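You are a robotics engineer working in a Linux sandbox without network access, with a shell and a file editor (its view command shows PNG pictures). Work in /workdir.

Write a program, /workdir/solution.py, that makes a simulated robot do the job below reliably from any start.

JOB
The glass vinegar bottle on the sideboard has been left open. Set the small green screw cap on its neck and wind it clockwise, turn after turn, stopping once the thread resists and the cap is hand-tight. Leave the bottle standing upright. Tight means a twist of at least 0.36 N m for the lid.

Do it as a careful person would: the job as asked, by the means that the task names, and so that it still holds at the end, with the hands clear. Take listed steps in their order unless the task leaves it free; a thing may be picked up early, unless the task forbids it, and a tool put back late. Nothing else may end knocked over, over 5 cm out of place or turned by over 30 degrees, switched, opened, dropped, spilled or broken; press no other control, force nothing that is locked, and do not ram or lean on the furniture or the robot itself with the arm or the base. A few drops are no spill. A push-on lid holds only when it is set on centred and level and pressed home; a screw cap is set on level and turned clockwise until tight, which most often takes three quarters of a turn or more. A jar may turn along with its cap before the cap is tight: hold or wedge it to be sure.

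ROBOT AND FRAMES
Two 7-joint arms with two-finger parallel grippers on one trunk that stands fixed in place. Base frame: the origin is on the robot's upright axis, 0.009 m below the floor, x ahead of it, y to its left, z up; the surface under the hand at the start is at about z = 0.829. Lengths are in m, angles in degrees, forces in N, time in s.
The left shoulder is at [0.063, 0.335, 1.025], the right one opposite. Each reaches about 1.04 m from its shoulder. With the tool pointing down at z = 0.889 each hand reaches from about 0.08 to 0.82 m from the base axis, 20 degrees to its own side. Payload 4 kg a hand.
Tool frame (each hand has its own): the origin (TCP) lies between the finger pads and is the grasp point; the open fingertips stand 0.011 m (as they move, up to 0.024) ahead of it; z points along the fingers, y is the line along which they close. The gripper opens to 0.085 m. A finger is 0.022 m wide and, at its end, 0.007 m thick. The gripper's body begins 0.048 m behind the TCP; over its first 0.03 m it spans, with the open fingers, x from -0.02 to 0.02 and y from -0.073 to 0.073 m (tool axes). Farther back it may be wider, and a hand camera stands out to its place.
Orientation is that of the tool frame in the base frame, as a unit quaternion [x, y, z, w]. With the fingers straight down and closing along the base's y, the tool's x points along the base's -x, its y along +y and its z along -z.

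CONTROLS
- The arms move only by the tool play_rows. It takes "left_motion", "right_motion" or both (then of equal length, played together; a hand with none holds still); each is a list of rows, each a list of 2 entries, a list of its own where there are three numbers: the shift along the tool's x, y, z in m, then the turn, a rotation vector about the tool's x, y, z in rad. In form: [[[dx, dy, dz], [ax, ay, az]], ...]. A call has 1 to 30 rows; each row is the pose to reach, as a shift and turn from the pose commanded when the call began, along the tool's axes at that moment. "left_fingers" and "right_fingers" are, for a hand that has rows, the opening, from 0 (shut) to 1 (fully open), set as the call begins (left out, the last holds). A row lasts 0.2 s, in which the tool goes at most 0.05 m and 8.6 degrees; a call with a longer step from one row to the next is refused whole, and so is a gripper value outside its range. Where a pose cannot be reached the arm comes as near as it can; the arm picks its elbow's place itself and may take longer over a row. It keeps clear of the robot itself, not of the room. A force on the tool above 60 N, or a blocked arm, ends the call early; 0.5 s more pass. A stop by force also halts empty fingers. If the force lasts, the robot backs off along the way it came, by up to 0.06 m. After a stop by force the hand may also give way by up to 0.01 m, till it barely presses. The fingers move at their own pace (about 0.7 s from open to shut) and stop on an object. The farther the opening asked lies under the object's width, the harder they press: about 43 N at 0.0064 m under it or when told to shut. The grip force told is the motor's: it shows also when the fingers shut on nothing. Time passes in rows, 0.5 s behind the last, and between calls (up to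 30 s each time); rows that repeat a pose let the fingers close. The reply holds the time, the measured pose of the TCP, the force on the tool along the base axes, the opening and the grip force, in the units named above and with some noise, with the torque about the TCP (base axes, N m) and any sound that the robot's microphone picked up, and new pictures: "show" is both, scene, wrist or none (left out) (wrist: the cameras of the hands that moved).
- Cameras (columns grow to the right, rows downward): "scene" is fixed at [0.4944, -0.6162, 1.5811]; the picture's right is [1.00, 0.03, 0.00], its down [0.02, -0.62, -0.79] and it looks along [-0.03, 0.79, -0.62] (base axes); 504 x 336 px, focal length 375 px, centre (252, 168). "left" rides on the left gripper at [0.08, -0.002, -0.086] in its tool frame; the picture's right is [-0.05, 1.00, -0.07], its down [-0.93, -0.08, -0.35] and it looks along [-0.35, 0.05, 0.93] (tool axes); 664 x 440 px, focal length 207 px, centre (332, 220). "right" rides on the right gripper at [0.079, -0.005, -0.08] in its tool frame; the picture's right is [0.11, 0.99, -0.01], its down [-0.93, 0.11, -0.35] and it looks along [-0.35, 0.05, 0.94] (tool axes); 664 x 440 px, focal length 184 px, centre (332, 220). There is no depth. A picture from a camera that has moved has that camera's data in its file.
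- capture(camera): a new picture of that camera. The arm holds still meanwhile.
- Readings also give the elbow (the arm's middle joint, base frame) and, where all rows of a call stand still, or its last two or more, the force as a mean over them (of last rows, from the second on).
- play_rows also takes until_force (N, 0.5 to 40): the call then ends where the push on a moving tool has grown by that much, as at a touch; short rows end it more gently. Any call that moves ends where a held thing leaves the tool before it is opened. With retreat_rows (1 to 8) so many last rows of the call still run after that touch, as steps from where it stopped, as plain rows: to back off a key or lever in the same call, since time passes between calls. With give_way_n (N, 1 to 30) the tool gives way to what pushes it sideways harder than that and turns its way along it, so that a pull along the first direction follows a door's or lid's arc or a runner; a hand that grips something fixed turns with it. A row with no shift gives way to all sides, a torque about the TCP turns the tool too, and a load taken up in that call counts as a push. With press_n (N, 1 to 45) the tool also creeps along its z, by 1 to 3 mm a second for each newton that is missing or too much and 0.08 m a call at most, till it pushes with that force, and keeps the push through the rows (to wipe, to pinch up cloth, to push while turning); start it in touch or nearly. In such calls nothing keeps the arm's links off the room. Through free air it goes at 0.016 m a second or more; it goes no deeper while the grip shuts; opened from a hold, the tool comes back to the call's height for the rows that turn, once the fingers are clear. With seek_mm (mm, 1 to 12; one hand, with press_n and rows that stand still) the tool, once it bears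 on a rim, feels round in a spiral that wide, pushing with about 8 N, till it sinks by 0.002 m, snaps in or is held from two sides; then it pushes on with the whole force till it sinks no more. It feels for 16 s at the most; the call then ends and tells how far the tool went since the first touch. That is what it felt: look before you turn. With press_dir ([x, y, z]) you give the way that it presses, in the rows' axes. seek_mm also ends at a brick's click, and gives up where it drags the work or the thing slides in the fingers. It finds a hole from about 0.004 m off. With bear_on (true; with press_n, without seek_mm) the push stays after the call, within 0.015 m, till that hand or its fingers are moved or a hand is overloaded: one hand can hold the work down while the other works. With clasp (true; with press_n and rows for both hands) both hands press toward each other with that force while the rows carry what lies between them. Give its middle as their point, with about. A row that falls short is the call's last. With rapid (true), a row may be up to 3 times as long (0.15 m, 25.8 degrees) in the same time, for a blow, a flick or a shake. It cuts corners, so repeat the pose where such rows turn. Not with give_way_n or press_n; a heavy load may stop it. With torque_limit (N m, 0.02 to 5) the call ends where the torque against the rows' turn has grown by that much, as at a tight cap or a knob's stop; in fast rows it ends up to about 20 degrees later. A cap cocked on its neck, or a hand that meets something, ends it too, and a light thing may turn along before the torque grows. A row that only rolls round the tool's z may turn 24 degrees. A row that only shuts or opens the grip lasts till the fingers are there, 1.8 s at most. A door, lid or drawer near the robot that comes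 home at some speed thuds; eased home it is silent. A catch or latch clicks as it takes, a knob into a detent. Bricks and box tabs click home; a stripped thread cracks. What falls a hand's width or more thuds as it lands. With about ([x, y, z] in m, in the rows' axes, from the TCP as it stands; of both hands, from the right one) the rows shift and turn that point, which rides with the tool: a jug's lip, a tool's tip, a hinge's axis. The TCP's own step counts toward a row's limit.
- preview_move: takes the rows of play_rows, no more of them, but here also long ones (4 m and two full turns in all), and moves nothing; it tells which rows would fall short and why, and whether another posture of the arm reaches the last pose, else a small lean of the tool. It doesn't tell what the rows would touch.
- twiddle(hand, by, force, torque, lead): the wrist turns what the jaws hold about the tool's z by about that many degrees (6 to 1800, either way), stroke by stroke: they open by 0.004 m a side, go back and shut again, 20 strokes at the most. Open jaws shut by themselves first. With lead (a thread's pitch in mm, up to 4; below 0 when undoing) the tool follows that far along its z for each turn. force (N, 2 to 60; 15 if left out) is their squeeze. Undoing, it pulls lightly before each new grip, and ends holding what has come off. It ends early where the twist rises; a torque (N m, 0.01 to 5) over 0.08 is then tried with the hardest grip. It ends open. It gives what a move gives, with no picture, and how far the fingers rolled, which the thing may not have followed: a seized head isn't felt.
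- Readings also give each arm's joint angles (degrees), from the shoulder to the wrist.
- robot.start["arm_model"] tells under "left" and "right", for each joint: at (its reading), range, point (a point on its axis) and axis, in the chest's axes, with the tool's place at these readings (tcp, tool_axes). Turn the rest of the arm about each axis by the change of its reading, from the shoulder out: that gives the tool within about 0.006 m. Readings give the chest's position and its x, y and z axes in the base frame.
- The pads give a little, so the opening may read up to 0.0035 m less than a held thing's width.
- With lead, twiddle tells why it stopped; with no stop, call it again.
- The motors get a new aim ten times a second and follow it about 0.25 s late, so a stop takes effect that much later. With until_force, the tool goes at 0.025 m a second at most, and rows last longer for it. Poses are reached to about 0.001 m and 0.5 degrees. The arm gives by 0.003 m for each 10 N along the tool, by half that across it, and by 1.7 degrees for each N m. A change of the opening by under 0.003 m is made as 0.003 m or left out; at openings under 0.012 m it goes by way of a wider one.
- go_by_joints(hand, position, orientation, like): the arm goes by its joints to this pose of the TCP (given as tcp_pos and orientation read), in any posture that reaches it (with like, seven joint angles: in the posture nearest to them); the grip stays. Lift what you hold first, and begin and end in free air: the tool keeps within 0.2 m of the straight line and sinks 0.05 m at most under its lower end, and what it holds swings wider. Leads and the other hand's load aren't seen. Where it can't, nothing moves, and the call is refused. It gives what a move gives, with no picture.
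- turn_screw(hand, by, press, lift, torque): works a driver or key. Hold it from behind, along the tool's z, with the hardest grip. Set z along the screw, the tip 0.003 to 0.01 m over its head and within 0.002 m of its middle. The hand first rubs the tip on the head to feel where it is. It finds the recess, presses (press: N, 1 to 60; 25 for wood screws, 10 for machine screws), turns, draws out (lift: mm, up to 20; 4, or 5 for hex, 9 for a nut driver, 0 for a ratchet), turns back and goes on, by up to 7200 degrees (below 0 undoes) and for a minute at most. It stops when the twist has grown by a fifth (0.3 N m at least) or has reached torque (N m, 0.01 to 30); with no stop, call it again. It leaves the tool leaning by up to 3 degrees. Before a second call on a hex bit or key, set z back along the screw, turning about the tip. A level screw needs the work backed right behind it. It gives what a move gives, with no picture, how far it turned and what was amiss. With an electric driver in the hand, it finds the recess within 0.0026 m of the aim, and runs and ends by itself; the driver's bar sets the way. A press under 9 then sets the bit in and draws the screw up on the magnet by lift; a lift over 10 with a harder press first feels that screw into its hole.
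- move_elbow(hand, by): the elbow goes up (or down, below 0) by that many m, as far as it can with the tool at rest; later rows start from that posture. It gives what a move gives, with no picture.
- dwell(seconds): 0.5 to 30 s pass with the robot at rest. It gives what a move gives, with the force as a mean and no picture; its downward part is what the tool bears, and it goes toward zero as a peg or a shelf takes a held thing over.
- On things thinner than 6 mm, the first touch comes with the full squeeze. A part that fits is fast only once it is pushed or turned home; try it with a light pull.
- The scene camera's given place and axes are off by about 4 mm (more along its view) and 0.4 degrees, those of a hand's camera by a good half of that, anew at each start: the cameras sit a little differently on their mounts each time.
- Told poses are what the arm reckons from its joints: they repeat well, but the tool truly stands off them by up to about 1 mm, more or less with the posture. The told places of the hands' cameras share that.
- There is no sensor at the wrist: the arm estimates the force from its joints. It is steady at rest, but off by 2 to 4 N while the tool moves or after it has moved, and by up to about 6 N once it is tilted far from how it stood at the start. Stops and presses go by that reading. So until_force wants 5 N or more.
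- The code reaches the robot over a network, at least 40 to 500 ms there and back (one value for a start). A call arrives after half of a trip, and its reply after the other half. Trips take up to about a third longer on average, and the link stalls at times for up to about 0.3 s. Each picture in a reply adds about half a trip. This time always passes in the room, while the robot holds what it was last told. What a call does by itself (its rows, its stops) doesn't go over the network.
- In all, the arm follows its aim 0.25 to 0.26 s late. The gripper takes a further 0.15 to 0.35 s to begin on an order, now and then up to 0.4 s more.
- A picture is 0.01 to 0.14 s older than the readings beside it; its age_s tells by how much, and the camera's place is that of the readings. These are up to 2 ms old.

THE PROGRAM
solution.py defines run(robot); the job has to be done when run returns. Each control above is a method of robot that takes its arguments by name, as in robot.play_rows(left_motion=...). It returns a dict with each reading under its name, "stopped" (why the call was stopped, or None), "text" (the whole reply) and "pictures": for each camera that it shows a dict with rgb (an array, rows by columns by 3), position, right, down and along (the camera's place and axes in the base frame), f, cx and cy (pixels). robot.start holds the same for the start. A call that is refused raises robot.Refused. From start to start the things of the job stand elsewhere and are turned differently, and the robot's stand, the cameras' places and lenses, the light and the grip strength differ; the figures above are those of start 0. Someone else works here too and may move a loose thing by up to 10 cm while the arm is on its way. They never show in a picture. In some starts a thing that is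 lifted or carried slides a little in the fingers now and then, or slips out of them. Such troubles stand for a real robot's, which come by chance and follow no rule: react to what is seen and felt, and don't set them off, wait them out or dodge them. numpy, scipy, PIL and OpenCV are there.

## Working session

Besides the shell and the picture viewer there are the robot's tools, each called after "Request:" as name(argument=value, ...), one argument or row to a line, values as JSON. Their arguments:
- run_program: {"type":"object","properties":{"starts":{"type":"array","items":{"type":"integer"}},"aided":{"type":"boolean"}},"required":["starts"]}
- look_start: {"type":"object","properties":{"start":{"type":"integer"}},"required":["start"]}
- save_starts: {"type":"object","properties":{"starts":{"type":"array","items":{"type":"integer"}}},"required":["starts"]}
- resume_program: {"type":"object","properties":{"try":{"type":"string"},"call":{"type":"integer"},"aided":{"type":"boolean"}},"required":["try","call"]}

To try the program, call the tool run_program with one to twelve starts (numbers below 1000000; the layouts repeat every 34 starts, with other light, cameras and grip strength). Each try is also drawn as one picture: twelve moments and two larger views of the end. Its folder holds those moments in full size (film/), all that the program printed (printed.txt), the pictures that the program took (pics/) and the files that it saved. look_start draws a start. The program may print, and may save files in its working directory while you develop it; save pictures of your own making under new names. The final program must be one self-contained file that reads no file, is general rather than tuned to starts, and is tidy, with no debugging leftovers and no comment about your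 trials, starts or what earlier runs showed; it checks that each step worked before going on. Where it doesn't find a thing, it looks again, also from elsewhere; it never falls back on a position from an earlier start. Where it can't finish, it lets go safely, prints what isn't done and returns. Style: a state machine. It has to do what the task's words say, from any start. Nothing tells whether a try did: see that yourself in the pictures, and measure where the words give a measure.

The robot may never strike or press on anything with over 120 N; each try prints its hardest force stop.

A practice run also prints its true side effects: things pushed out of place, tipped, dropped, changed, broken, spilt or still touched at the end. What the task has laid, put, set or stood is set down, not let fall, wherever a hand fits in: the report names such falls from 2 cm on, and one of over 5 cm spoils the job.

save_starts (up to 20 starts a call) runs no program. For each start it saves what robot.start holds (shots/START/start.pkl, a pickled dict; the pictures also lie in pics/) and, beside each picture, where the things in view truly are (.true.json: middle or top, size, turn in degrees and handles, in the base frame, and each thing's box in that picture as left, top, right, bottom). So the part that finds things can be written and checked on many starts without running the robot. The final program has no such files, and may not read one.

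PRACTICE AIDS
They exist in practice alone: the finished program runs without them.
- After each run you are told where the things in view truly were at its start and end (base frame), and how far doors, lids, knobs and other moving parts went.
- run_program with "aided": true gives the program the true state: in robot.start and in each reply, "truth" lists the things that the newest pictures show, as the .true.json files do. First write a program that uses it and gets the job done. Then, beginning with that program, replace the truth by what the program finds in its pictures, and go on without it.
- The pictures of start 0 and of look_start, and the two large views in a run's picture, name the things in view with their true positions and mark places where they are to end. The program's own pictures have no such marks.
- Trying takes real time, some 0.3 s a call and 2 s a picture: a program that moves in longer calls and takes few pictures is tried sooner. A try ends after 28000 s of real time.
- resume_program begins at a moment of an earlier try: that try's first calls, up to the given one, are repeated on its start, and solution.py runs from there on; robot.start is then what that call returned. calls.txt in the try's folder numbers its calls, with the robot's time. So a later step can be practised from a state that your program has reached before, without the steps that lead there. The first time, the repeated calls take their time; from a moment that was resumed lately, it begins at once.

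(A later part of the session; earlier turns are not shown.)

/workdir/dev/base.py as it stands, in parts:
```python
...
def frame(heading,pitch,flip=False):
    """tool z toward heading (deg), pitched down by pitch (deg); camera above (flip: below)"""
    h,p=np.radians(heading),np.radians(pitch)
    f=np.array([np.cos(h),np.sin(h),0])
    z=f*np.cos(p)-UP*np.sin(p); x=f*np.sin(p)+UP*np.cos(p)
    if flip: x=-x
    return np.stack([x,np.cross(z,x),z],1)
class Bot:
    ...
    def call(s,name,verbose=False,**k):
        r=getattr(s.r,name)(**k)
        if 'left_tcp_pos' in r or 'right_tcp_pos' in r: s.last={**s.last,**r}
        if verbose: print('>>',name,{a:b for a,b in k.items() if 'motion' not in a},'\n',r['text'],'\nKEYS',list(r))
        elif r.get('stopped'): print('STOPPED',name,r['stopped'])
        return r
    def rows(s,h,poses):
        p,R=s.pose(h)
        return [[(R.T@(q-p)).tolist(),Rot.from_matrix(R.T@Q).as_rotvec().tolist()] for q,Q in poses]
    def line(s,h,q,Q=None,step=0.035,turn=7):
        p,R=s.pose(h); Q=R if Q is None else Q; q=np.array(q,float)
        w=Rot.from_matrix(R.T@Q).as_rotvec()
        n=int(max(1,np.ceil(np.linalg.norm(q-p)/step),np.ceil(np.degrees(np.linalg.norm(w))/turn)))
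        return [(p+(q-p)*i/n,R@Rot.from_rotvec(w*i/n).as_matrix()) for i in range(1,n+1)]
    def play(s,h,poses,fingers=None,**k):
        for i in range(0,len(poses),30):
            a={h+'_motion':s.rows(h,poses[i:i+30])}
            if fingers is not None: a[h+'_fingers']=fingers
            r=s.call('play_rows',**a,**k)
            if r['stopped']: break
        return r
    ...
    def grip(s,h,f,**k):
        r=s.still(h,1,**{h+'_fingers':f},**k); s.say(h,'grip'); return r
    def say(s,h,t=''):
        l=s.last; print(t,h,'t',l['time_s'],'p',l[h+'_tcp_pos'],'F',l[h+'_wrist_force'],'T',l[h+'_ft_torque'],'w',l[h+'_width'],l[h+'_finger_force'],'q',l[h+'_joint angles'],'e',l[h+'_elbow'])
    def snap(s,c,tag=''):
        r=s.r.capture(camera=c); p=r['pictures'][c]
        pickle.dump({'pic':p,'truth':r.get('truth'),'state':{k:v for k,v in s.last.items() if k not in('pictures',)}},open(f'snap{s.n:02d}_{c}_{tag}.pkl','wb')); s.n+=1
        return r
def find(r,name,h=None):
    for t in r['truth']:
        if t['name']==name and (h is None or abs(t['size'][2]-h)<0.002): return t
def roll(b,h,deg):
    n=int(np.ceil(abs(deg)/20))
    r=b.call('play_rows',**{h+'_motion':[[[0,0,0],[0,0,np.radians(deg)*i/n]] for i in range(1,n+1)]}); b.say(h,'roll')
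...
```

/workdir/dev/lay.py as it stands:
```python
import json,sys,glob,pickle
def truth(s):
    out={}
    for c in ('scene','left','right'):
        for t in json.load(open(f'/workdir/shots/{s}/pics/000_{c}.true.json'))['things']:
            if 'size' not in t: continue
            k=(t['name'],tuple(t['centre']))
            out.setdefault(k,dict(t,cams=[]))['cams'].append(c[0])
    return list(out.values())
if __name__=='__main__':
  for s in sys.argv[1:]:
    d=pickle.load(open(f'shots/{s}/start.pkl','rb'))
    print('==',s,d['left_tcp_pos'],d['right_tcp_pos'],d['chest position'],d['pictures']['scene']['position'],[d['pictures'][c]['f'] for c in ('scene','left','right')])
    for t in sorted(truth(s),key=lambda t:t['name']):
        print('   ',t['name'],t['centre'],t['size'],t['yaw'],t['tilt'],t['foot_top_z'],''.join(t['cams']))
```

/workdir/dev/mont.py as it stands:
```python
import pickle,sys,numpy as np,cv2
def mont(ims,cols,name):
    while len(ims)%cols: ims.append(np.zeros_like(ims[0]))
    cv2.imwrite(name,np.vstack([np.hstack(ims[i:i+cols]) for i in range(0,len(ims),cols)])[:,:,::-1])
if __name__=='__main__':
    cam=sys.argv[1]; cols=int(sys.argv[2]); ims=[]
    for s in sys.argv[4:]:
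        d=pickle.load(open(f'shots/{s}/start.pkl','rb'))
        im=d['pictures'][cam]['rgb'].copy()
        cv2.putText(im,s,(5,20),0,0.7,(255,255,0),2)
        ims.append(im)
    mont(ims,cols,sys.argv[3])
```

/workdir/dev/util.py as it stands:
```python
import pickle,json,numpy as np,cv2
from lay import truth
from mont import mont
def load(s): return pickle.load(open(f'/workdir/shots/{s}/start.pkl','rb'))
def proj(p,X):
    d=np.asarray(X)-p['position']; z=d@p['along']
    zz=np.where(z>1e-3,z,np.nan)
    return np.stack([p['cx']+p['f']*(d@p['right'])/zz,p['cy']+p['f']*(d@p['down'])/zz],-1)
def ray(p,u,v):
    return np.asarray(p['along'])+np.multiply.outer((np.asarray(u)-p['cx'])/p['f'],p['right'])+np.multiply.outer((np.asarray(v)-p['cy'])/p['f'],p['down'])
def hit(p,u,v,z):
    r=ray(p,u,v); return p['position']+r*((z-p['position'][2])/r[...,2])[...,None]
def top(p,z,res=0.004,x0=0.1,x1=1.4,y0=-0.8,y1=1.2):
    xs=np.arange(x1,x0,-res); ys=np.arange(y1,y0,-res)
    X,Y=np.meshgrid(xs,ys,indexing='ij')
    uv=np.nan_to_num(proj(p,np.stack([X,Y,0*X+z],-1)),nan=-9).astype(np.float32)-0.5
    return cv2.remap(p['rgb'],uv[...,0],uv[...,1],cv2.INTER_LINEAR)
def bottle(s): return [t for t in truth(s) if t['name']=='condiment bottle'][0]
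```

Request:
resume_program(
  try="006_start0",
  call=56,
  aided=true,
)

```text
start 0: the program ran to its end; ended at 336 s after 186 calls; force stops 0; side effects: pantry vinegar bottle is still touched; picture: runs/007_start0/film.png
truly, at the start (base frame, m): condiment bottle middle [0.708, 0.194, 0.946], turned 53.0 degrees; lid middle [0.607, 0.29, 1.039], turned 95.0 degrees; cereal bowl middle [0.432, 0.165, 0.863], turned 131.0 degrees; small spray bottle trigger middle [0.521, 0.447, 1.01], turned to -0.0 degrees (shut 0.0, open 20.0); lid middle [0.539, -0.19, 0.838], turned 90.0 degrees; water bottle middle [0.607, 0.29, 0.936], turned 95.0 degrees; small spray bottle middle [0.515, 0.417, 0.942], turned -100.0 degrees
truly, at the end (base frame, m): condiment bottle middle [0.708, 0.194, 0.946], turned 50.0 degrees; lid middle [0.707, 0.194, 1.057], turned -148.0 degrees; water bottle middle [0.607, 0.29, 0.936], turned 95.0 degrees; lid middle [0.607, 0.29, 1.039], turned 95.0 degrees; cereal bowl middle [0.432, 0.165, 0.863], turned 131.0 degrees; small spray bottle middle [0.515, 0.417, 0.942], turned -100.0 degrees
truly, parts that move: small spray bottle trigger turns from 0 (shut) to 20 (open) degrees: -0 at the start, -0 to -0 on the way, -0 at the end
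8 42.2 LF [1.17 0.11 4.13] LT [-0.06  0.05  0.97] RF [-1.91  2.07 -0.17] RT [ 0.01  0.16 -1.  ] Rhd 33.4
open hd -48.4 [0.7094, 0.1902, 1.0623] w 0.0468 0.0 LF [ 0.3  -0.02  0.13] LT [0.04 0.09 0.08] RF [-0.61  1.83 -0.48] RT [0.05 0.15 0.03] Rhd 35.0
{'name': 'lid', 'centre': [0.707, 0.194, 1.057], 'size': [0.032, 0.032, 0.018], 'yaw': -148.0, 'tilt': 0, 'foot_top_z': [1.048, 1.066]} 50.0
open hd 23.5 [0.7101, 0.1943, 1.0581] w 0.0468 0.0 LF [-0.18 -0.96 -1.1 ] LT [ 0.15 -0.24  0.02] RF [-0.39  1.81 -0.57] RT [0.07 0.12 0.04] Rhd 34.9
shut hd 23.6 [0.7099, 0.1947, 1.0582] w 0.0311 43.2 LF [-0.99  0.62 -0.45] LT [ 0.2  -0.16  0.06] RF [ 0.15  0.61 -1.05] RT [ 0.22  0.17 -0.02] Rhd 35.0
   turn hd 0.9 [0.712, 0.1938, 1.0581] w 0.0308 42.6 LF [-1.76 -1.44  3.69] LT [-0.03 -0.3   1.29] RF [ 0.16  1.26 -1.58] RT [ 0.18 -0.06 -1.01] Rhd 32.9
   turn hd -24.7 [0.7126, 0.1919, 1.0578] w 0.0311 42.7 LF [ 1.8  -2.34  3.85] LT [ 0.41 -0.08  1.23] RF [-2.3   2.01 -1.16] RT [ 0.07 -0.02 -1.06] Rhd 33.3
   turn hd -49.6 [0.7098, 0.189, 1.0576] w 0.0308 43.4 LF [ 0.44 -0.57  5.  ] LT [0.22 0.08 1.13] RF [-3.48  2.57 -0.8 ] RT [-0.02 -0.   -1.12] Rhd 33.3
open hd -49.7 [0.7102, 0.1891, 1.0576] w 0.0464 0.0 LF [-1.   -0.02  0.35] LT [ 0.06 -0.06  0.  ] RF [-1.93  0.6  -0.07] RT [0.12 0.09 0.09] Rhd 35.0
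{'name': 'lid', 'centre': [0.707, 0.194, 1.057], 'size': [0.032, 0.032, 0.018], 'yaw': -148.0, 'tilt': 0, 'foot_top_z': [1.048, 1.066]} 50.0
open hd 23.2 [0.711, 0.1954, 1.0525] w 0.0464 0.0 LF [-1.23 -1.74 -0.73] LT [ 0.35 -0.26 -0.08] RF [-1.35  0.66 -0.5 ] RT [0.16 0.01 0.12] Rhd 35.0
shut hd 23.2 [0.711, 0.1955, 1.0526] w 0.0311 42.8 LF [-1.45 -1.36 -0.2 ] LT [ 0.39 -0.24 -0.03] RF [-1.14  0.37 -0.77] RT [0.2  0.02 0.12] Rhd 34.9
   turn hd 0.5 [0.7124, 0.1942, 1.0529] w 0.0308 42.4 LF [-0.14 -1.06  3.77] LT [0.15 0.13 1.16] RF [-2.78  1.42 -1.25] RT [-0.1  -0.16 -1.23] Rhd 32.9
   turn hd -24.6 [0.7131, 0.1919, 1.053] w 0.0308 42.8 LF [ 1.68 -2.84  4.53] LT [0.25 0.14 1.25] RF [-6.68  0.2  -0.22] RT [-0.29 -0.13 -1.1 ] Rhd 33.3
   turn hd -49.9 [0.7118, 0.1876, 1.0531] w 0.0304 42.3 LF [ 2.4  -3.66  4.15] LT [0.24 0.1  1.25] RF [-9.18  0.31 -0.26] RT [-0.46 -0.46 -1.01] Rhd 33.6
open hd -48.9 [0.7126, 0.1872, 1.0531] w 0.0468 0.1 LF [-1.56 -0.66  0.02] LT [ 0.08 -0.04  0.3 ] RF [-5.08 -0.73  1.66] RT [-0.02  0.07 -0.06] Rhd 35.0
{'name': 'lid', 'centre': [0.707, 0.194, 1.057], 'size': [0.032, 0.032, 0.018], 'yaw': -148.0, 'tilt': 0, 'foot_top_z': [1.048, 1.066]} 50.0
```

```bash
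cd /workdir; cat runs/007_start0/printed.txt | sed "s/'name': 'lid', //; s/'size': .0.032, 0.032, 0.018., //" | tr -s ' ' | cut -c1-200
```

```text
open hd 24.8 [0.7094, 0.1931, 1.0756] w 0.0468 0.0 LF [-0.16 -0.49 -0.48] LT [-0. -0.02 -0.09] RF [-1.22 0.58 0.5 ] RT [-0.1 0.24 0.01] Rhd 34.9
shut hd 24.9 [0.7092, 0.1938, 1.0759] w 0.0311 43.0 LF [-1.64 2.02 0.47] LT [ 0.11 -0.03 -0.12] RF [ 0.22 -1.24 0.36] RT [0.04 0.33 0.09] Rhd 34.9
 turn hd -0.1 [0.7095, 0.1933, 1.0756] w 0.0311 42.8 LF [-1.83 2.02 3.7 ] LT [ 0.49 -0.1 0.1 ] RF [ 0.88 -0.73 0.01] RT [ 0.1 0.32 -0.07] Rhd 35.0
 turn hd -24.9 [0.709, 0.1928, 1.0753] w 0.0311 42.9 LF [-0.72 2.13 3.55] LT [ 0.46 -0.18 0.14] RF [-0.47 -0.93 -0.18] RT [ 0.06 0.37 -0.06] Rhd 34.9
 turn hd -50.3 [0.7083, 0.1919, 1.0749] w 0.0311 43.0 LF [-0.5 2.59 4.08] LT [0.24 0.08 0.17] RF [ 0.36 -1.49 1.27] RT [0.05 0.66 0.22] Rhd 34.9
open hd -50.3 [0.7082, 0.1921, 1.0749] w 0.0468 0.0 LF [ 0.38 -0.69 -0.13] LT [0.13 0.13 0.19] RF [-0.99 -0.15 1.52] RT [-0.17 0.51 0.23] Rhd 34.9
{'centre': [0.707, 0.194, 1.058], 'yaw': -20.0, 'tilt': 0, 'foot_top_z': [1.049, 1.067]} 53.0
open hd 25.0 [0.7099, 0.1932, 1.0708] w 0.0468 0.0 LF [-0.84 -0.46 -1.11] LT [ 0.12 -0.33 0.04] RF [-1.04 0.16 1.49] RT [-0.16 0.49 0.2 ] Rhd 35.0
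shut hd 25.1 [0.7095, 0.194, 1.0709] w 0.0311 42.8 LF [-1.22 1.78 -0.73] LT [ 0.14 -0.22 0.08] RF [-0.86 -1.25 1.16] RT [0.03 0.54 0.12] Rhd 34.9
 turn hd 0.1 [0.7096, 0.1932, 1.0705] w 0.0311 42.2 LF [-2.8 1.16 3.55] LT [ 0.09 -0.14 0.22] RF [-0.87 -1.76 0.05] RT [0.19 0.32 0. ] Rhd 34.9
 turn hd -24.8 [0.7093, 0.1925, 1.0703] w 0.0308 42.8 LF [-1.29 0.26 2.52] LT [0.15 0.09 0.15] RF [-0.63 -1.82 -0. ] RT [0.18 0.32 0.09] Rhd 34.9
 turn hd -49.7 [0.7084, 0.1914, 1.07] w 0.0308 42.8 LF [-1.64 1.48 4.56] LT [ 0.01 -0.08 0.22] RF [-1.41 -1.54 -0.26] RT [ 0.22 0.18 -0.03] Rhd 34.8
open hd -49.7 [0.7084, 0.1917, 1.07] w 0.0468 0.1 LF [-1.19 -0.46 -0.88] LT [-0. -0.21 0.15] RF [-2.39 -0.16 -0.51] RT [0.12 0.1 0.03] Rhd 35.0
{'centre': [0.707, 0.194, 1.057], 'yaw': -96.0, 'tilt': 0, 'foot_top_z': [1.048, 1.067]} 53.0
open hd 24.5 [0.7096, 0.1935, 1.0654] w 0.0468 0.0 LF [-0.67 -1.13 -0.56] LT [ 0.18 -0.09 0.1 ] RF [-2.26 0.27 -0.62] RT [0.12 0.09 0.04] Rhd 34.9
shut hd 25.0 [0.7093, 0.1935, 1.0662] w 0.0311 42.9 LF [-2.14 1.15 1.6 ] LT [ 0. -0.17 0.12] RF [-1.06 -1.8 -0.28] RT [0.24 0.18 0.08] Rhd 34.8
 turn hd -0.1 [0.7092, 0.1934, 1.0659] w 0.0311 43.0 LF [-2.06 0.97 3.51] LT [ 0.17 -0.03 0.06] RF [-0.79 -1.1 -1.04] RT [ 0.17 0.12 -0.04] Rhd 34.9
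 turn hd -24.6 [0.709, 0.1917, 1.0656] w 0.0311 42.7 LF [-1.8 0.1 4.1] LT [-0.01 -0.02 0.7 ] RF [-0.38 -0.17 -1.2 ] RT [ 0.15 0.24 -0.42] Rhd 34.1
 turn hd -48.4 [0.7094, 0.1917, 1.0652] w 0.0308 42.5 LF [-0.01 1.2 2.88] LT [-0.05 -0.03 1.21] RF [ 0.3 1.4 -2.05] RT [ 0.21 0.01 -1.01] Rhd 33.3
open hd -50.5 [0.7078, 0.1919, 1.0621] w 0.0468 0.0 LF [ 0.57 0.68 -0.09] LT [0. 0.19 0.05] RF [-0.74 0.51 -1.52] RT [0.2 0.12 0.2 ] Rhd 35.0
{'centre': [0.707, 0.195, 1.057], 'yaw': -146.0, 'tilt': 0, 'foot_top_z': [1.048, 1.066]} 52.0
open hd 25.2 [0.7097, 0.1929, 1.0625] w 0.0468 0.2 LF [-0.11 -1.19 -0.66] LT [ 0.27 -0.09 0.04] RF [-0.98 0.72 -1.54] RT [0.21 0.12 0.19] Rhd 35.0
shut hd 25.3 [0.7093, 0.194, 1.0628] w 0.0311 42.7 LF [-1.43 1.22 0.01] LT [ 0.43 -0.08 -0.02] RF [-0.23 -0.79 -1.92] RT [0.32 0.13 0.19] Rhd 35.0
 turn hd 2.1 [0.71, 0.193, 1.0627] w 0.0308 42.4 LF [-2.85 0.15 4.72] LT [-0.08 0.04 1.22] RF [ 1.9 0.43 -1.86] RT [ 0.39 0.01 -0.99] Rhd 33.2
 turn hd -23.2 [0.7102, 0.1915, 1.0626] w 0.0308 42.4 LF [1.94 0.03 4.1 ] LT [-0.15 0.01 0.99] RF [-3.06 1.32 -1.3 ] RT [ 0.15 -0.1 -1.14] Rhd 33.4
 turn hd -48.4 [0.7092, 0.1902, 1.0623] w 0.0308 42.2 LF [1.17 0.11 4.13] LT [-0.06 0.05 0.97] RF [-1.91 2.07 -0.17] RT [ 0.01 0.16 -1. ] Rhd 33.4
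open hd -48.4 [0.7094, 0.1902, 1.0623] w 0.0468 0.0 LF [ 0.3 -0.02 0.13] LT [0.04 0.09 0.08] RF [-0.61 1.83 -0.48] RT [0.05 0.15 0.03] Rhd 35.0
{'centre': [0.707, 0.194, 1.057], 'yaw': -148.0, 'tilt': 0, 'foot_top_z': [1.048, 1.066]} 50.0
open hd 23.5 [0.7101, 0.1943, 1.0581] w 0.0468 0.0 LF [-0.18 -0.96 -1.1 ] LT [ 0.15 -0.24 0.02] RF [-0.39 1.81 -0.57] RT [0.07 0.12 0.04] Rhd 34.9
shut hd 23.6 [0.7099, 0.1947, 1.0582] w 0.0311 43.2 LF [-0.99 0.62 -0.45] LT [ 0.2 -0.16 0.06] RF [ 0.15 0.61 -1.05] RT [ 0.22 0.17 -0.02] Rhd 35.0
 turn hd 0.9 [0.712, 0.1938, 1.0581] w 0.0308 42.6 LF [-1.76 -1.44 3.69] LT [-0.03 -0.3 1.29] RF [ 0.16 1.26 -1.58] RT [ 0.18 -0.06 -1.01] Rhd 32.9
 turn hd -24.7 [0.7126, 0.1919, 1.0578] w 0.0311 42.7 LF [ 1.8 -2.34 3.85] LT [ 0.41 -0.08 1.23] RF [-2.3 2.01 -1.16] RT [ 0.07 -0.02 -1.06] Rhd 33.3
 turn hd -49.6 [0.7098, 0.189, 1.0576] w 0.0308 43.4 LF [ 0.44 -0.57 5. ] LT [0.22 0.08 1.13] RF [-3.48 2.57 -0.8 ] RT [-0.02 -0. -1.12] Rhd 33.3
open hd -49.7 [0.7102, 0.1891, 1.0576] w 0.0464 0.0 LF [-1. -0.02 0.35] LT [ 0.06 -0.06 0. ] RF [-1.93 0.6 -0.07] RT [0.12 0.09 0.09] Rhd 35.0
{'centre': [0.707, 0.194, 1.057], 'yaw': -148.0, 'tilt': 0, 'foot_top_z': [1.048, 1.066]} 50.0
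open hd 23.2 [0.711, 0.1954, 1.0525] w 0.0464 0.0 LF [-1.23 -1.74 -0.73] LT [ 0.35 -0.26 -0.08] RF [-1.35 0.66 -0.5 ] RT [0.16 0.01 0.12] Rhd 35.0
shut hd 23.2 [0.711, 0.1955, 1.0526] w 0.0311 42.8 LF [-1.45 -1.36 -0.2 ] LT [ 0.39 -0.24 -0.03] RF [-1.14 0.37 -0.77] RT [0.2 0.02 0.12] Rhd 34.9
 turn hd 0.5 [0.7124, 0.1942, 1.0529] w 0.0308 42.4 LF [-0.14 -1.06 3.77] LT [0.15 0.13 1.16] RF [-2.78 1.42 -1.25] RT [-0.1 -0.16 -1.23] Rhd 32.9
 turn hd -24.6 [0.7131, 0.1919, 1.053] w 0.0308 42.8 LF [ 1.68 -2.84 4.53] LT [0.25 0.14 1.25] RF [-6.68 0.2 -0.22] RT [-0.29 -0.13 -1.1 ] Rhd 33.3
 turn hd -49.9 [0.7118, 0.1876, 1.0531] w 0.0304 42.3 LF [ 2.4 -3.66 4.15] LT [0.24 0.1 1.25] RF [-9.18 0.31 -0.26] RT [-0.46 -0.46 -1.01] Rhd 33.6
open hd -48.9 [0.7126, 0.1872, 1.0531] w 0.0468 0.1 LF [-1.56 -0.66 0.02] LT [ 0.08 -0.04 0.3 ] RF [-5.08 -0.73 1.66] RT [-0.02 0.07 -0.06] Rhd 35.0
{'centre': [0.707, 0.194, 1.057], 'yaw': -148.0, 'tilt': 0, 'foot_top_z': [1.048, 1.066]} 50.0
```

```bash
cd /workdir; cat > dev/kin.py <<'E'
class Chain:
    def __init__(s,m,chest):
        s.at=np.radians(m['at']); s.range=np.radians(m['range']); s.point=np.array(m['point'])+chest
        s.axis=np.array(m['axis']); s.axis/=np.linalg.norm(s.axis,axis=1)[:,None]
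        s.tcp=np.array(m['tcp'])+chest; s.R=Rot.from_matrix(np.array(m['tool_axes']).T).as_matrix()
    def fk(s,q):
        R=np.eye(3); t=np.zeros(3); P=[];A=[]
        for p,a,S in zip(s.point,s.axis,Rot.from_rotvec(s.axis*(q-s.at)[:,None]).as_matrix()):
            P.append(R@p+t); A.append(R@a); t=t+R@(p-S@p); R=R@S
        return R@s.tcp+t,R@s.R,np.array(P),np.array(A)
    def ik(s,p,R):
        w=p-R[:,2]*0.31-s.point[0]; best=None
        for b in (0.6,-0.6):
            q=np.array([np.arctan2(w[1],w[0])*s.axis[0][2],0.4,0,1.4,0,b,0]); idx=[0,1,3,4,5,6]
            for i in range(80):
                t,Q,P,A=s.fk(q); e=np.r_[p-t,0.3*Rot.from_matrix(R@Q.T).as_rotvec()]
                if np.linalg.norm(e)<1e-4: break
                J=np.vstack([np.cross(A,t-P).T,0.3*A.T])[:,idx]
                d=np.linalg.solve(J.T@J+1e-4*np.eye(6),J.T@e); q[idx]+=d*min(1,0.4/np.abs(d).max())
            q=(q+np.pi)%(2*np.pi)-np.pi; c=np.linalg.norm(e)*1000+abs(q[4])+abs(q[6])
            if best is None or c<best[0]: best=(c,q)
        return best[1]
def goj(b,h,p,R):
    c=Chain(b.r.start['arm_model'][h],np.array(b.r.start['chest position'])); q=np.degrees(c.ik(np.array(p),R))
    try: b.call('go_by_joints',hand=h,position=list(map(float,p)),orientation=Rot.from_matrix(R).as_quat().tolist(),like=q.tolist())
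    except b.r.Refused as e: print('REFUSED',e)
    print('like',q.round(1)); b.say(h,'goj')
def jrows(b,h,p,R):
    c=Chain(b.r.start['arm_model'][h],np.array(b.r.start['chest position'])); q=c.ik(np.array(p),R); q0=np.radians(b.last[h+'_joint angles'])
    fine=[c.fk(q0+(q-q0)*t)[:2] for t in np.linspace(0,1,200)]; out=[fine[0]]
    for f in fine[1:]:
        if np.linalg.norm(f[0]-out[-1][0])>0.035 or Rot.from_matrix(f[1].T@out[-1][1]).magnitude()>np.radians(6.3): out.append(f)
    b.play(h,out[1:]+[(np.array(p),R)]); print('like',np.degrees(q).round(1)); b.say(h,'jrows')
E
cat > dev/exp5.py <<'E'
def run(robot):
    b=Bot(robot)
    goj(b,'left',[0.45,0.15,1.2],frame(0,60))
    goj(b,'right',[0.40,-0.25,1.25],frame(10,60))
    jrows(b,'left',[0.50,0.2,1.15],frame(0,45))
    jrows(b,'right',[0.42,-0.04,1.22],frame(75,10)); b.snap('right','side')
    roll(b,'left',90); b.snap('right','front')
    roll(b,'left',-180);b.grip('left',0.5); b.snap('right','back')
    jrows(b,'right',[0.40,-0.3,1.25],frame(10,60))
    jrows(b,'left',[0.75,0.1,1.0],frame(-20,40))
    jrows(b,'left',[0.80,0.2,0.95],frame(-40,10))
    jrows(b,'left',[0.45,0.25,1.25],frame(0,60))
    b.call('move_elbow',hand='left',by=0.1); b.say('left','elbow')
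    goj(b,'left',[0.45,0.25,1.25],frame(0,60))
    goj(b,'right',[0.40,-0.3,1.25],frame(10,60))
    for x in (1.0,1.03,1.05,1.07,1.09):
        print(x,robot.preview_move(left_motion=b.rows('left',[(np.array([x,0.33,0.94]),frame(0,20))])))
E
cat dev/base.py dev/kin.py dev/exp5.py > solution.py
```

```text
(no output)
```

Request:
run_program(
  starts=[12],
  aided=true,
)

```text
start 12: the program ran to its end; ended at 60 s after 22 calls; force stops 0; side effects: none; picture: runs/008_start12/film.png
truly, at the start (base frame, m): condiment bottle middle [0.975, 0.092, 0.929], turned -122.0 degrees; box lid middle [0.561, -0.203, 0.92], turned -113.0 degrees; shoe box middle [0.561, -0.203, 0.873], turned -113.0 degrees
truly, at the end (base frame, m): condiment bottle middle [0.975, 0.092, 0.929], turned -122.0 degrees; box lid middle [0.561, -0.203, 0.92], turned -113.0 degrees; shoe box middle [0.561, -0.203, 0.873], turned -113.0 degrees
truly, parts that move: top sideboard drawer slides from 0 (shut) to 308 (open) mm: 0 at the start, 0 to 0 on the way, 0 at the end
.813, 1.046]}, {'name': 'box lid', 'centre': [0.561, -0.203, 0.92], 'size': [0.329, 0.229, 0.036], 'yaw': -113.0, 'tilt': 0, 'foot_top_z': [0.902, 0.938]}, {'name': 'shoe box', 'centre': [0.561, -0.203, 0.873], 'size': [0.321, 0.221, 0.121], 'yaw': -113.0, 'tilt': 0, 'foot_top_z': [0.813, 0.933]}], 'pictures': {}}
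1.03 {'stopped': None, 'text': 'every row is in reach', 'every row is in reach': '', 'truth': [{'name': 'condiment bottle', 'centre': [0.975, 0.092, 0.929], 'size': [0.066, 0.066, 0.233], 'yaw': -122.0, 'tilt': 0, 'foot_top_z': [0.813, 1.046]}, {'name': 'box lid', 'centre': [0.561, -0.203, 0.92], 'size': [0.329, 0.229, 0.036], 'yaw': -113.0, 'tilt': 0, 'foot_top_z': [0.902, 0.938]}, {'name': 'shoe box', 'centre': [0.561, -0.203, 0.873], 'size': [0.321, 0.221, 0.121], 'yaw': -113.0, 'tilt': 0, 'foot_top_z': [0.813, 0.933]}], 'pictures': {}}
1.05 {'stopped': None, 'text': 'every row is in reach', 'every row is in reach': '', 'truth': [{'name': 'condiment bottle', 'centre': [0.975, 0.092, 0.929], 'size': [0.066, 0.066, 0.233], 'yaw': -122.0, 'tilt': 0, 'foot_top_z': [0.813, 1.046]}, {'name': 'box lid', 'centre': [0.561, -0.203, 0.92], 'size': [0.329, 0.229, 0.036], 'yaw': -113.0, 'tilt': 0, 'foot_top_z': [0.902, 0.938]}, {'name': 'shoe box', 'centre': [0.561, -0.203, 0.873], 'size': [0.321, 0.221, 0.121], 'yaw': -113.0, 'tilt': 0, 'foot_top_z': [0.813, 0.933]}], 'pictures': {}}
1.07 {'stopped': None, 'text': 'every row is in reach', 'every row is in reach': '', 'truth': [{'name': 'condiment bottle', 'centre': [0.975, 0.092, 0.929], 'size': [0.066, 0.066, 0.233], 'yaw': -122.0, 'tilt': 0, 'foot_top_z': [0.813, 1.046]}, {'name': 'box lid', 'centre': [0.561, -0.203, 0.92], 'size': [0.329, 0.229, 0.036], 'yaw': -113.0, 'tilt': 0, 'foot_top_z': [0.902, 0.938]}, {'name': 'shoe box', 'centre': [0.561, -0.203, 0.873], 'size': [0.321, 0.221, 0.121], 'yaw': -113.0, 'tilt': 0, 'foot_top_z': [0.813, 0.933]}], 'pictures': {}}
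1.09 {'stopped': None, 'text': 'every row is in reach', 'every row is in reach': '', 'truth': [{'name': 'condiment bottle', 'centre': [0.975, 0.092, 0.929], 'size': [0.066, 0.066, 0.233], 'yaw': -122.0, 'tilt': 0, 'foot_top_z': [0.813, 1.046]}, {'name': 'box lid', 'centre': [0.561, -0.203, 0.92], 'size': [0.329, 0.229, 0.036], 'yaw': -113.0, 'tilt': 0, 'foot_top_z': [0.902, 0.938]}, {'name': 'shoe box', 'centre': [0.561, -0.203, 0.873], 'size': [0.321, 0.221, 0.121], 'yaw': -113.0, 'tilt': 0, 'foot_top_z': [0.813, 0.933]}], 'pictures': {}}
```

```bash
cd /workdir; sed 's/ F .* q / q /' runs/008_start12/printed.txt | cut -c1-170 | head -32; cd dev; python3 - <<'E'
from util import *
import glob
from scipy.spatial.transform import Rotation as Rot
ims=[]
for f,ax in zip(sorted(glob.glob('../runs/008_start12/snap*.pkl')),(0,1,1)):
    d=pickle.load(open(f,'rb')); p=d['pic']; s=d['state']; t=np.array(s['left_tcp_pos']); R=Rot.from_quat(s['left_orientation']).as_matrix()
    a,z=np.meshgrid(np.arange(-.14,.14,.0005),np.arange(-.38,.04,.0005))
    uv=np.nan_to_num(proj(p,t+a[...,None]*R[:,ax]+z[...,None]*R[:,2])).astype(np.float32)-.5
    im=cv2.remap(p['rgb'],uv[...,0],uv[...,1],cv2.INTER_CUBIC); im=(255*(im/255.)**0.6).astype(np.uint8)
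    for v in np.arange(-.14,.141,.02):
        x=int(round((v+.14)/.0005)); cv2.line(im,(x,0),(x,840),(0,255,255) if abs(v)>1e-6 else (255,0,0),1); cv2.putText(im,'%d'%round(v*100),(x+2,12),0,.4,(255,0,0))
    for v in np.arange(-.38,.04,.02):
        y=int(round((v+.38)/.0005)); cv2.line(im,(0,y),(560,y),(0,255,255) if abs(v)>1e-6 else (255,0,0),1); cv2.putText(im,'%d'%round(v*100),(2,y-2),0,.4,(255,0,0))
    ims.append(im); print(R.T@(p['position']-t))
mont(ims,3,'m1.png')
E
```

```text
like [ 37.2  -2.4   0.   88.2  18.7  70.5 -39.8]
goj left t 10.5 p [0.4499, 0.1497, 1.2001] q [31.4, -2.2, -5.3, 87.9, 18.0, 70.5, -39.2] e [0.0491, 0.3429, 1.4449]
like [ 15.4 -14.8   0.   88.9   2.8  76.1  -5.3]
goj right t 19.0 p [0.4003, -0.2504, 1.2497] q [13.5, -14.6, -1.0, 88.6, 2.0, 76.3, -4.2] e [-0.042, -0.3601, 1.4319]
like [ 30.2  -6.7   0.  110.3  33.2  40.5 -48.8]
jrows left t 20.4 p [0.4999, 0.2008, 1.1512] q [33.7, -6.8, 2.8, 110.3, 34.6, 41.2, -50.1] e [0.022, 0.3617, 1.4431]
like [ -1.1   2.4   0.  120.6  91.  -73.  -58.3]
jrows right t 25.5 p [0.4187, -0.0396, 1.2206] q [18.1, 1.9, 20.0, 121.3, 90.7, -74.1, -58.0] e [0.077, -0.3301, 1.445]
roll left t 28.1 p [0.5006, 0.201, 1.1503] q [99.1, -15.9, 53.4, 111.7, 55.5, 53.7, 22.6] e [0.0851, 0.4381, 1.4309]
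roll left t 32.1 p [0.5005, 0.2002, 1.1505] q [-20.4, -8.3, -42.9, 109.5, 20.2, 36.1, -126.6] e [-0.0041, 0.3141, 1.4401]
grip left t 33.7 p [0.5003, 0.2005, 1.1507] q [-20.1, -8.1, -42.7, 109.0, 20.1, 36.9, -126.2] e [-0.0021, 0.315, 1.4411]
like [  0.5 -15.8   0.   89.5  -4.9  76.7   9.4]
jrows right t 39.4 p [0.4002, -0.3002, 1.2505] q [28.3, -17.1, 16.2, 89.6, 5.5, 76.9, -1.2] e [-0.045, -0.393, 1.4269]
like [ 17.5  33.3   0.   91.2 -18.5   5.9  20. ]
jrows left t 43.6 p [0.7507, 0.0992, 1.0009] q [6.8, 34.7, -17.0, 90.5, 52.5, 8.5, -45.0] e [0.2968, 0.307, 1.3721]
like [ -7.6  54.5   0.   93.1  57.2 -59.8 -27.2]
jrows left t 46.5 p [0.7997, 0.1993, 0.9493] q [-14.5, 55.4, -11.6, 93.0, 59.4, -53.1, -22.3] e [0.3931, 0.4221, 1.2649]
like [ 18.5  -7.7   0.   83.7   9.4  75.5 -18.5]
jrows left t 51.5 p [0.4496, 0.2517, 1.2495] q [-5.7, -8.1, -18.6, 83.7, 4.2, 74.5, -13.3] e [-0.0019, 0.33, 1.4412]
elbow left t 52.6 p [0.4496, 0.2516, 1.2493] q [-5.7, -8.1, -18.6, 83.7, 4.2, 74.4, -13.3] e [-0.0019, 0.33, 1.4412]
like [ 18.5  -7.7   0.   83.7   9.4  75.5 -18.5]
goj left t 55.5 p [0.45, 0.2494, 1.2506] q [15.9, -7.9, -2.1, 83.8, 8.9, 75.1, -17.9] e [0.0061, 0.351, 1.4421]
like [  0.5 -15.8   0.   89.5  -4.9  76.7   9.4]
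goj right t 57.8 p [0.3998, -0.2998, 1.25] q [0.6, -15.7, 0.0, 89.4, -4.7, 76.8, 9.2] e [-0.054, -0.3371, 1.4298]
1.0 {'stopped': None, 'text': 'every row is in reach', 'every row is in reach': '', 'truth': [{'name': 'condiment bottle', 'centre': [0.975, 0.092, 0.929], 'size': [0.066
1.03 {'stopped': None, 'text': 'every row is in reach', 'every row is in reach': '', 'truth': [{'name': 'condiment bottle', 'centre': [0.975, 0.092, 0.929], 'size': [0.06
1.05 {'stopped': None, 'text': 'every row is in reach', 'every row is in reach': '', 'truth': [{'name': 'condiment bottle', 'centre': [0.975, 0.092, 0.929], 'size': [0.06
1.07 {'stopped': None, 'text': 'every row is in reach', 'every row is in reach': '', 'truth': [{'name': 'condiment bottle', 'centre': [0.975, 0.092, 0.929], 'size': [0.06
1.09 {'stopped': None, 'text': 'every row is in reach', 'every row is in reach': '', 'truth': [{'name': 'condiment bottle', 'centre': [0.975, 0.092, 0.929], 'size': [0.06
[ 0.04513114  0.30455868 -0.18344245]
[ 0.30550997 -0.04829492 -0.18301879]
[-0.30504928  0.04467358 -0.18327417]
```

View /workdir/dev/m1.png

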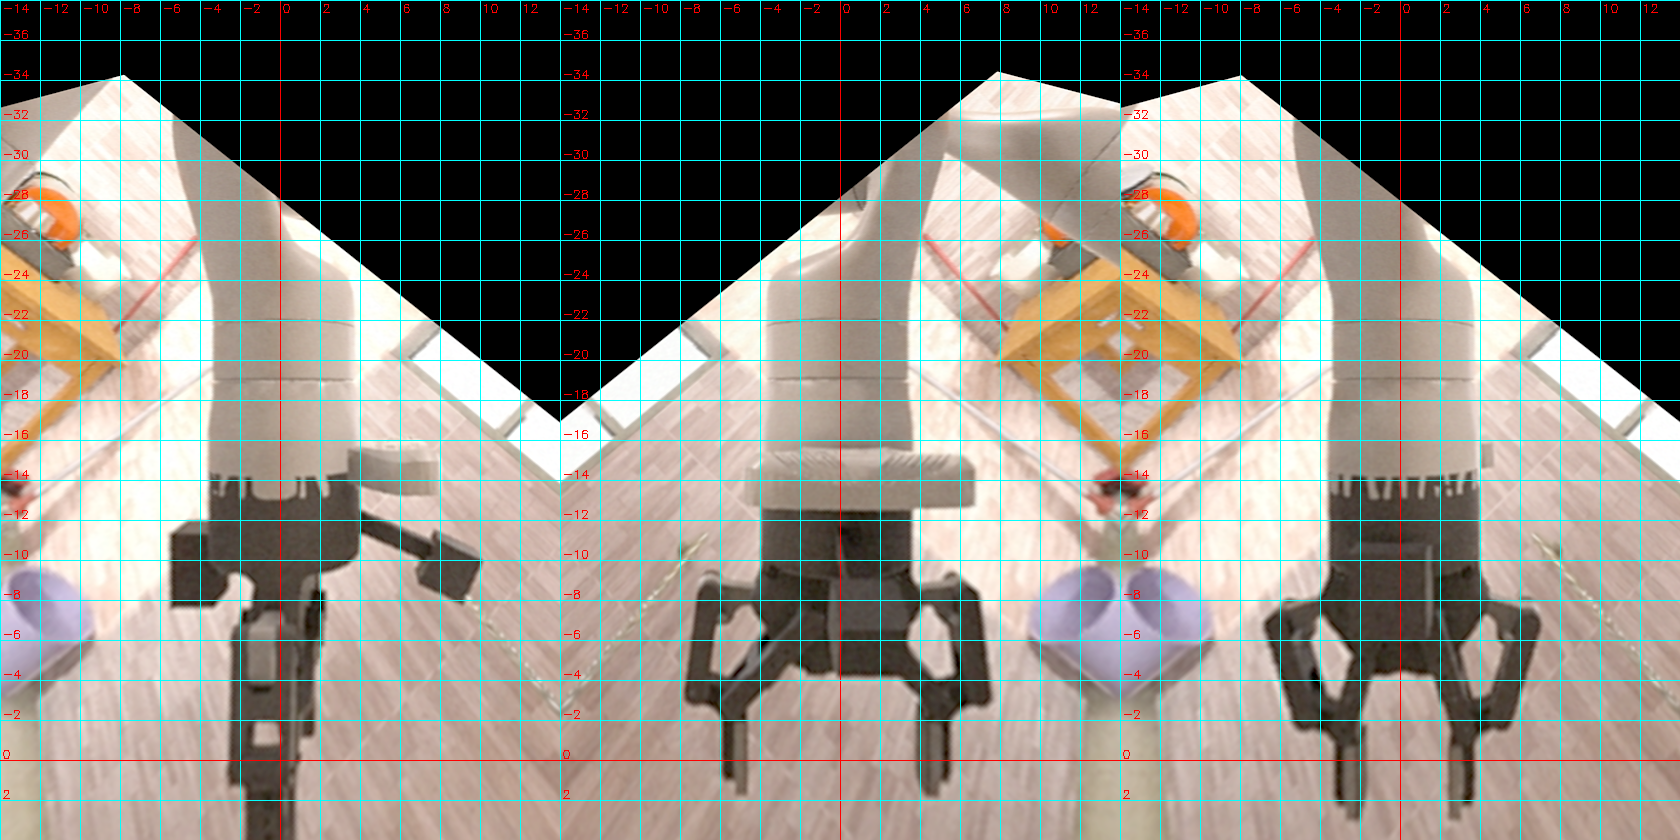

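```bash
cd /workdir; cat > dev/exp6.py <<'E'
def run(robot):
    import io,contextlib
    with contextlib.redirect_stdout(open('log.txt','w')): go(robot)
def go(robot):
    b=Bot(robot); pickle.dump(dict(robot.start),open('start.pkl','wb'))
    jrows(b,'left',[0.38,0.47,1.25],frame(10,55)); b.snap('left','L2')
    jrows(b,'right',[0.38,-0.40,1.25],frame(20,55)); b.snap('right','R2'); b.snap('scene','S')
    jrows(b,'right',[0.44,-0.12,1.25],frame(20,55)); b.snap('right','R1')
    jrows(b,'left',[0.46,0.17,1.25],frame(-5,55)); b.snap('left','L1')
    B=np.array(find(robot.start,'condiment bottle')['centre']); d=B[:2]-[0.06,0.33]; D=np.linalg.norm(d)
    jrows(b,'right',[0.38,-0.40,1.25],frame(20,55))
    p=np.array([0.06,0.33])+d/D*min(D-0.14,0.78)
    jrows(b,'left',[p[0],p[1],1.15],frame(np.degrees(np.arctan2(d[1],d[0])),45)); b.snap('left','near')
E
cat dev/base.py dev/kin.py dev/exp6.py > solution.py
```

```text
(no output)
```

Request:
run_program(
  starts=[0,1,2,3,4,5,6,7,8,9,10,11],
  aided=true,
)

```text
start 0: the program ran to its end; ended at 23 s after 12 calls; force stops 0; side effects: none; picture: runs/009_start0/film.png
truly, at the start (base frame, m): condiment bottle middle [0.708, 0.194, 0.946], turned 53.0 degrees; lid middle [0.607, 0.29, 1.039], turned 95.0 degrees; cereal bowl middle [0.432, 0.165, 0.863], turned 131.0 degrees; small spray bottle trigger middle [0.521, 0.447, 1.01], turned to -0.0 degrees (shut 0.0, open 20.0); lid middle [0.539, -0.19, 0.838], turned 90.0 degrees; water bottle middle [0.607, 0.29, 0.936], turned 95.0 degrees; small spray bottle middle [0.515, 0.417, 0.942], turned -100.0 degrees
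truly, at the end (base frame, m): condiment bottle middle [0.708, 0.194, 0.946], turned 53.0 degrees; lid middle [0.607, 0.29, 1.039], turned 95.0 degrees; water bottle middle [0.607, 0.29, 0.936], turned 95.0 degrees; small spray bottle middle [0.515, 0.417, 0.942], turned -100.0 degrees; cereal bowl middle [0.432, 0.165, 0.863], turned 131.0 degrees; box lid middle [0.536, -0.547, 0.936], turned -48.0 degrees; shoe box middle [0.536, -0.547, 0.89], turned -48.0 degrees
truly, parts that move: small spray bottle trigger turns from 0 (shut) to 20 (open) degrees: -0 at the start, -0 to -0 on the way, -0 at the end

start 1: the program ran to its end; ended at 25 s after 12 calls; force stops 0; side effects: none; picture: runs/009_start1/film.png
truly, at the start (base frame, m): condiment bottle middle [0.867, -0.036, 0.934], turned -110.0 degrees; box lid middle [0.545, -0.365, 0.925], turned -130.0 degrees; shoe box middle [0.545, -0.365, 0.878], turned -130.0 degrees
truly, at the end (base frame, m): condiment bottle middle [0.867, -0.036, 0.934], turned -110.0 degrees; lid middle [0.752, -0.106, 0.827], turned 41.0 degrees; box lid middle [0.545, -0.365, 0.925], turned -130.0 degrees; shoe box middle [0.545, -0.365, 0.878], turned -130.0 degrees

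start 2: the program ran to its end; ended at 24 s after 12 calls; force stops 0; side effects: none; picture: runs/009_start2/film.png
truly, at the start (base frame, m): condiment bottle middle [0.863, -0.021, 0.93], turned 95.0 degrees; box lid middle [0.579, -0.313, 0.921], turned -160.0 degrees; shoe box middle [0.579, -0.313, 0.874], turned -160.0 degrees
truly, at the end (base frame, m): condiment bottle middle [0.863, -0.021, 0.93], turned 95.0 degrees; lid middle [0.771, -0.109, 0.823], turned 42.0 degrees; box lid middle [0.579, -0.313, 0.921], turned -160.0 degrees; cereal bowl middle [0.939, 0.223, 0.848], turned 25.0 degrees

start 3: the program ran to its end; ended at 23 s after 12 calls; force stops 0; side effects: none; picture: runs/009_start3/film.png
truly, at the start (base frame, m): condiment bottle middle [0.911, 0.169, 0.93], turned -71.0 degrees; box lid middle [0.556, -0.242, 0.921], turned -138.0 degrees; shoe box middle [0.556, -0.242, 0.874], turned -138.0 degrees
truly, at the end (base frame, m): condiment bottle middle [0.911, 0.169, 0.93], turned -71.0 degrees; lid middle [0.766, 0.038, 0.823], turned 48.0 degrees; box lid middle [0.556, -0.242, 0.921], turned -138.0 degrees; lid middle [1.116, 0.367, 1.024], turned 0.0 degrees; rolled socks middle [0.255, -0.551, 0.896], turned -50.0 degrees; cereal bowl middle [0.984, 0.435, 0.848], turned 106.0 degrees

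start 4: the program ran to its end; ended at 23 s after 12 calls; force stops 0; side effects: none; picture: runs/009_start4/film.png
truly, at the start (base frame, m): condiment bottle middle [0.497, 0.58, 0.934], turned 166.0 degrees; box lid middle [0.504, 0.2, 0.924], turned -64.0 degrees; shoe box middle [0.504, 0.2, 0.878], turned -64.0 degrees; rolled socks middle [0.544, -0.284, 0.9], turned -6.0 degrees; lid middle [0.508, 0.496, 0.826], turned 91.0 degrees
truly, at the end (base frame, m): condiment bottle middle [0.497, 0.58, 0.934], turned 166.0 degrees; lid middle [0.508, 0.496, 0.826], turned 91.0 degrees; box lid middle [0.504, 0.2, 0.924], turned -64.0 degrees; rolled socks middle [0.546, -0.394, 0.887], turned 121.0 degrees; rolled socks middle [0.544, -0.284, 0.9], turned -6.0 degrees; cereal bowl middle [0.43, 0.836, 0.851], turned 138.0 degrees; shoe box middle [0.504, 0.2, 0.878], turned -64.0 degrees

start 5: the program ran to its end; ended at 24 s after 12 calls; force stops 0; side effects: none; picture: runs/009_start5/film.png
truly, at the start (base frame, m): condiment bottle middle [0.821, 0.147, 0.931], turned -50.0 degrees; box lid middle [0.48, -0.27, 0.922], turned -128.0 degrees; shoe box middle [0.48, -0.27, 0.875], turned -128.0 degrees
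truly, at the end (base frame, m): condiment bottle middle [0.821, 0.147, 0.931], turned -50.0 degrees; box lid middle [0.48, -0.27, 0.922], turned -128.0 degrees; lid middle [0.712, 0.006, 0.823], turned 50.0 degrees; cereal bowl middle [0.911, 0.336, 0.848], turned -4.0 degrees; lid middle [1.062, 0.326, 1.024], turned 44.0 degrees; shoe box middle [0.48, -0.27, 0.875], turned -128.0 degrees; rolled socks middle [0.222, -0.601, 0.897], turned -130.0 degrees

start 6: the program ran to its end; ended at 24 s after 12 calls; force stops 0; side effects: none; picture: runs/009_start6/film.png
truly, at the start (base frame, m): condiment bottle middle [0.57, 0.177, 0.929], turned 109.0 degrees; lid middle [0.501, 0.324, 1.023], turned 134.0 degrees; cereal bowl middle [0.369, 0.245, 0.847], turned 139.0 degrees; water bottle middle [0.501, 0.324, 0.919], turned 134.0 degrees; lid middle [0.503, -0.166, 0.822], turned 96.0 degrees; small spray bottle middle [0.402, 0.448, 0.925], turned -128.0 degrees
truly, at the end (base frame, m): condiment bottle middle [0.57, 0.177, 0.929], turned 109.0 degrees; lid middle [0.501, 0.324, 1.023], turned 134.0 degrees; water bottle middle [0.501, 0.324, 0.919], turned 134.0 degrees; small spray bottle trigger middle [0.421, 0.473, 0.993], turned to -0.0 degrees (shut 0.0, open 20.0); cereal bowl middle [0.369, 0.245, 0.847], turned 139.0 degrees; small spray bottle middle [0.402, 0.448, 0.925], turned -128.0 degrees; box lid middle [0.558, -0.506, 0.92], turned -70.0 degrees
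truly, parts that move: small spray bottle trigger turns from 0 (shut) to 20 (open) degrees: -0 at the start, -0 to -0 on the way, -0 at the end

start 7: the program ran to its end; ended at 21 s after 12 calls; force stops 0; side effects: none; picture: runs/009_start7/film.png
truly, at the start (base frame, m): condiment bottle middle [0.674, 0.16, 0.938], turned -18.0 degrees; small spray bottle middle [0.512, 0.409, 0.934], turned -122.0 degrees; lid middle [0.481, -0.198, 0.83], turned 84.0 degrees; lid middle [0.572, 0.275, 1.031], turned 39.0 degrees
truly, at the end (base frame, m): condiment bottle middle [0.674, 0.16, 0.938], turned -18.0 degrees; lid middle [0.572, 0.275, 1.031], turned 39.0 degrees; water bottle middle [0.572, 0.275, 0.928], turned 39.0 degrees; small spray bottle trigger middle [0.528, 0.435, 1.002], turned to -0.0 degrees (shut 0.0, open 20.0); small spray bottle middle [0.512, 0.409, 0.934], turned -122.0 degrees; cereal bowl middle [0.385, 0.209, 0.855], turned 72.0 degrees; box lid middle [0.493, -0.485, 0.928], turned -78.0 degrees; shoe box middle [0.493, -0.485, 0.882], turned -78.0 degrees
truly, parts that move: small spray bottle trigger turns from 0 (shut) to 20 (open) degrees: -0 at the start, -0 to -0 on the way, -0 at the end

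start 8: the program ran to its end; ended at 22 s after 12 calls; force stops 0; side effects: none; picture: runs/009_start8/film.png
truly, at the start (base frame, m): condiment bottle middle [0.559, 0.191, 0.944], turned -1.0 degrees; lid middle [0.525, 0.297, 1.038], turned 70.0 degrees; cereal bowl middle [0.377, 0.159, 0.862], turned 109.0 degrees; small spray bottle trigger middle [0.452, 0.442, 1.008], turned to -0.0 degrees (shut 0.0, open 20.0); water bottle middle [0.525, 0.297, 0.934], turned 70.0 degrees; lid middle [0.539, -0.197, 0.837], turned 97.0 degrees; small spray bottle middle [0.445, 0.413, 0.94], turned -103.0 degrees
truly, at the end (base frame, m): condiment bottle middle [0.559, 0.191, 0.944], turned -1.0 degrees; lid middle [0.525, 0.297, 1.038], turned 70.0 degrees; water bottle middle [0.525, 0.297, 0.934], turned 70.0 degrees; small spray bottle middle [0.445, 0.413, 0.94], turned -103.0 degrees; cereal bowl middle [0.377, 0.159, 0.862], turned 109.0 degrees; box lid middle [0.634, -0.559, 0.935], turned -76.0 degrees
truly, parts that move: small spray bottle trigger turns from 0 (shut) to 20 (open) degrees: -0 at the start, -0 to -0 on the way, -0 at the end

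start 9: the program ran to its end; ended at 26 s after 12 calls; force stops 0; side effects: none; picture: runs/009_start9/film.png
truly, at the start (base frame, m): condiment bottle middle [0.896, 0.046, 0.936], turned 133.0 degrees; box lid middle [0.569, -0.29, 0.926], turned -106.0 degrees; shoe box middle [0.569, -0.29, 0.88], turned -106.0 degrees
truly, at the end (base frame, m): condiment bottle middle [0.896, 0.046, 0.936], turned 133.0 degrees; lid middle [0.767, -0.041, 0.828], turned 46.0 degrees; box lid middle [0.569, -0.29, 0.926], turned -106.0 degrees; cereal bowl middle [0.987, 0.289, 0.853], turned 86.0 degrees; lid middle [1.143, 0.277, 1.029], turned 54.0 degrees; rolled socks middle [0.236, -0.613, 0.889], turned 46.0 degrees

start 10: the program ran to its end; ended at 23 s after 12 calls; force stops 0; side effects: none; picture: runs/009_start10/film.png
truly, at the start (base frame, m): condiment bottle middle [0.872, 0.149, 0.937], turned 5.0 degrees; box lid middle [0.506, -0.274, 0.928], turned -135.0 degrees; shoe box middle [0.506, -0.274, 0.881], turned -135.0 degrees
truly, at the end (base frame, m): condiment bottle middle [0.872, 0.149, 0.937], turned 5.0 degrees; box lid middle [0.506, -0.274, 0.928], turned -135.0 degrees; lid middle [0.759, -0.003, 0.83], turned 50.0 degrees; cereal bowl middle [0.916, 0.313, 0.855], turned 91.0 degrees; lid middle [1.118, 0.328, 1.031], turned 96.0 degrees; shoe box middle [0.506, -0.274, 0.881], turned -135.0 degrees; rolled socks middle [0.275, -0.614, 0.89], turned 50.0 degrees

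start 11: the program ran to its end; ended at 23 s after 12 calls; force stops 0; side effects: none; picture: runs/009_start11/film.png
truly, at the start (base frame, m): condiment bottle middle [0.744, 0.616, 0.932], turned 112.0 degrees; box lid middle [0.526, 0.111, 0.923], turned -97.0 degrees; shoe box middle [0.526, 0.111, 0.876], turned -97.0 degrees; rolled socks middle [0.531, -0.313, 0.898], turned -12.0 degrees
truly, at the end (base frame, m): condiment bottle middle [0.744, 0.616, 0.932], turned 112.0 degrees; lid middle [0.573, 0.467, 0.825], turned 85.0 degrees; lid middle [0.651, 0.93, 1.026], turned 144.0 degrees; rolled socks middle [0.523, -0.422, 0.886], turned 115.0 degrees; rolled socks middle [0.531, -0.313, 0.898], turned -12.0 degrees; water bottle middle [0.651, 0.93, 0.922], turned 144.0 degrees
```

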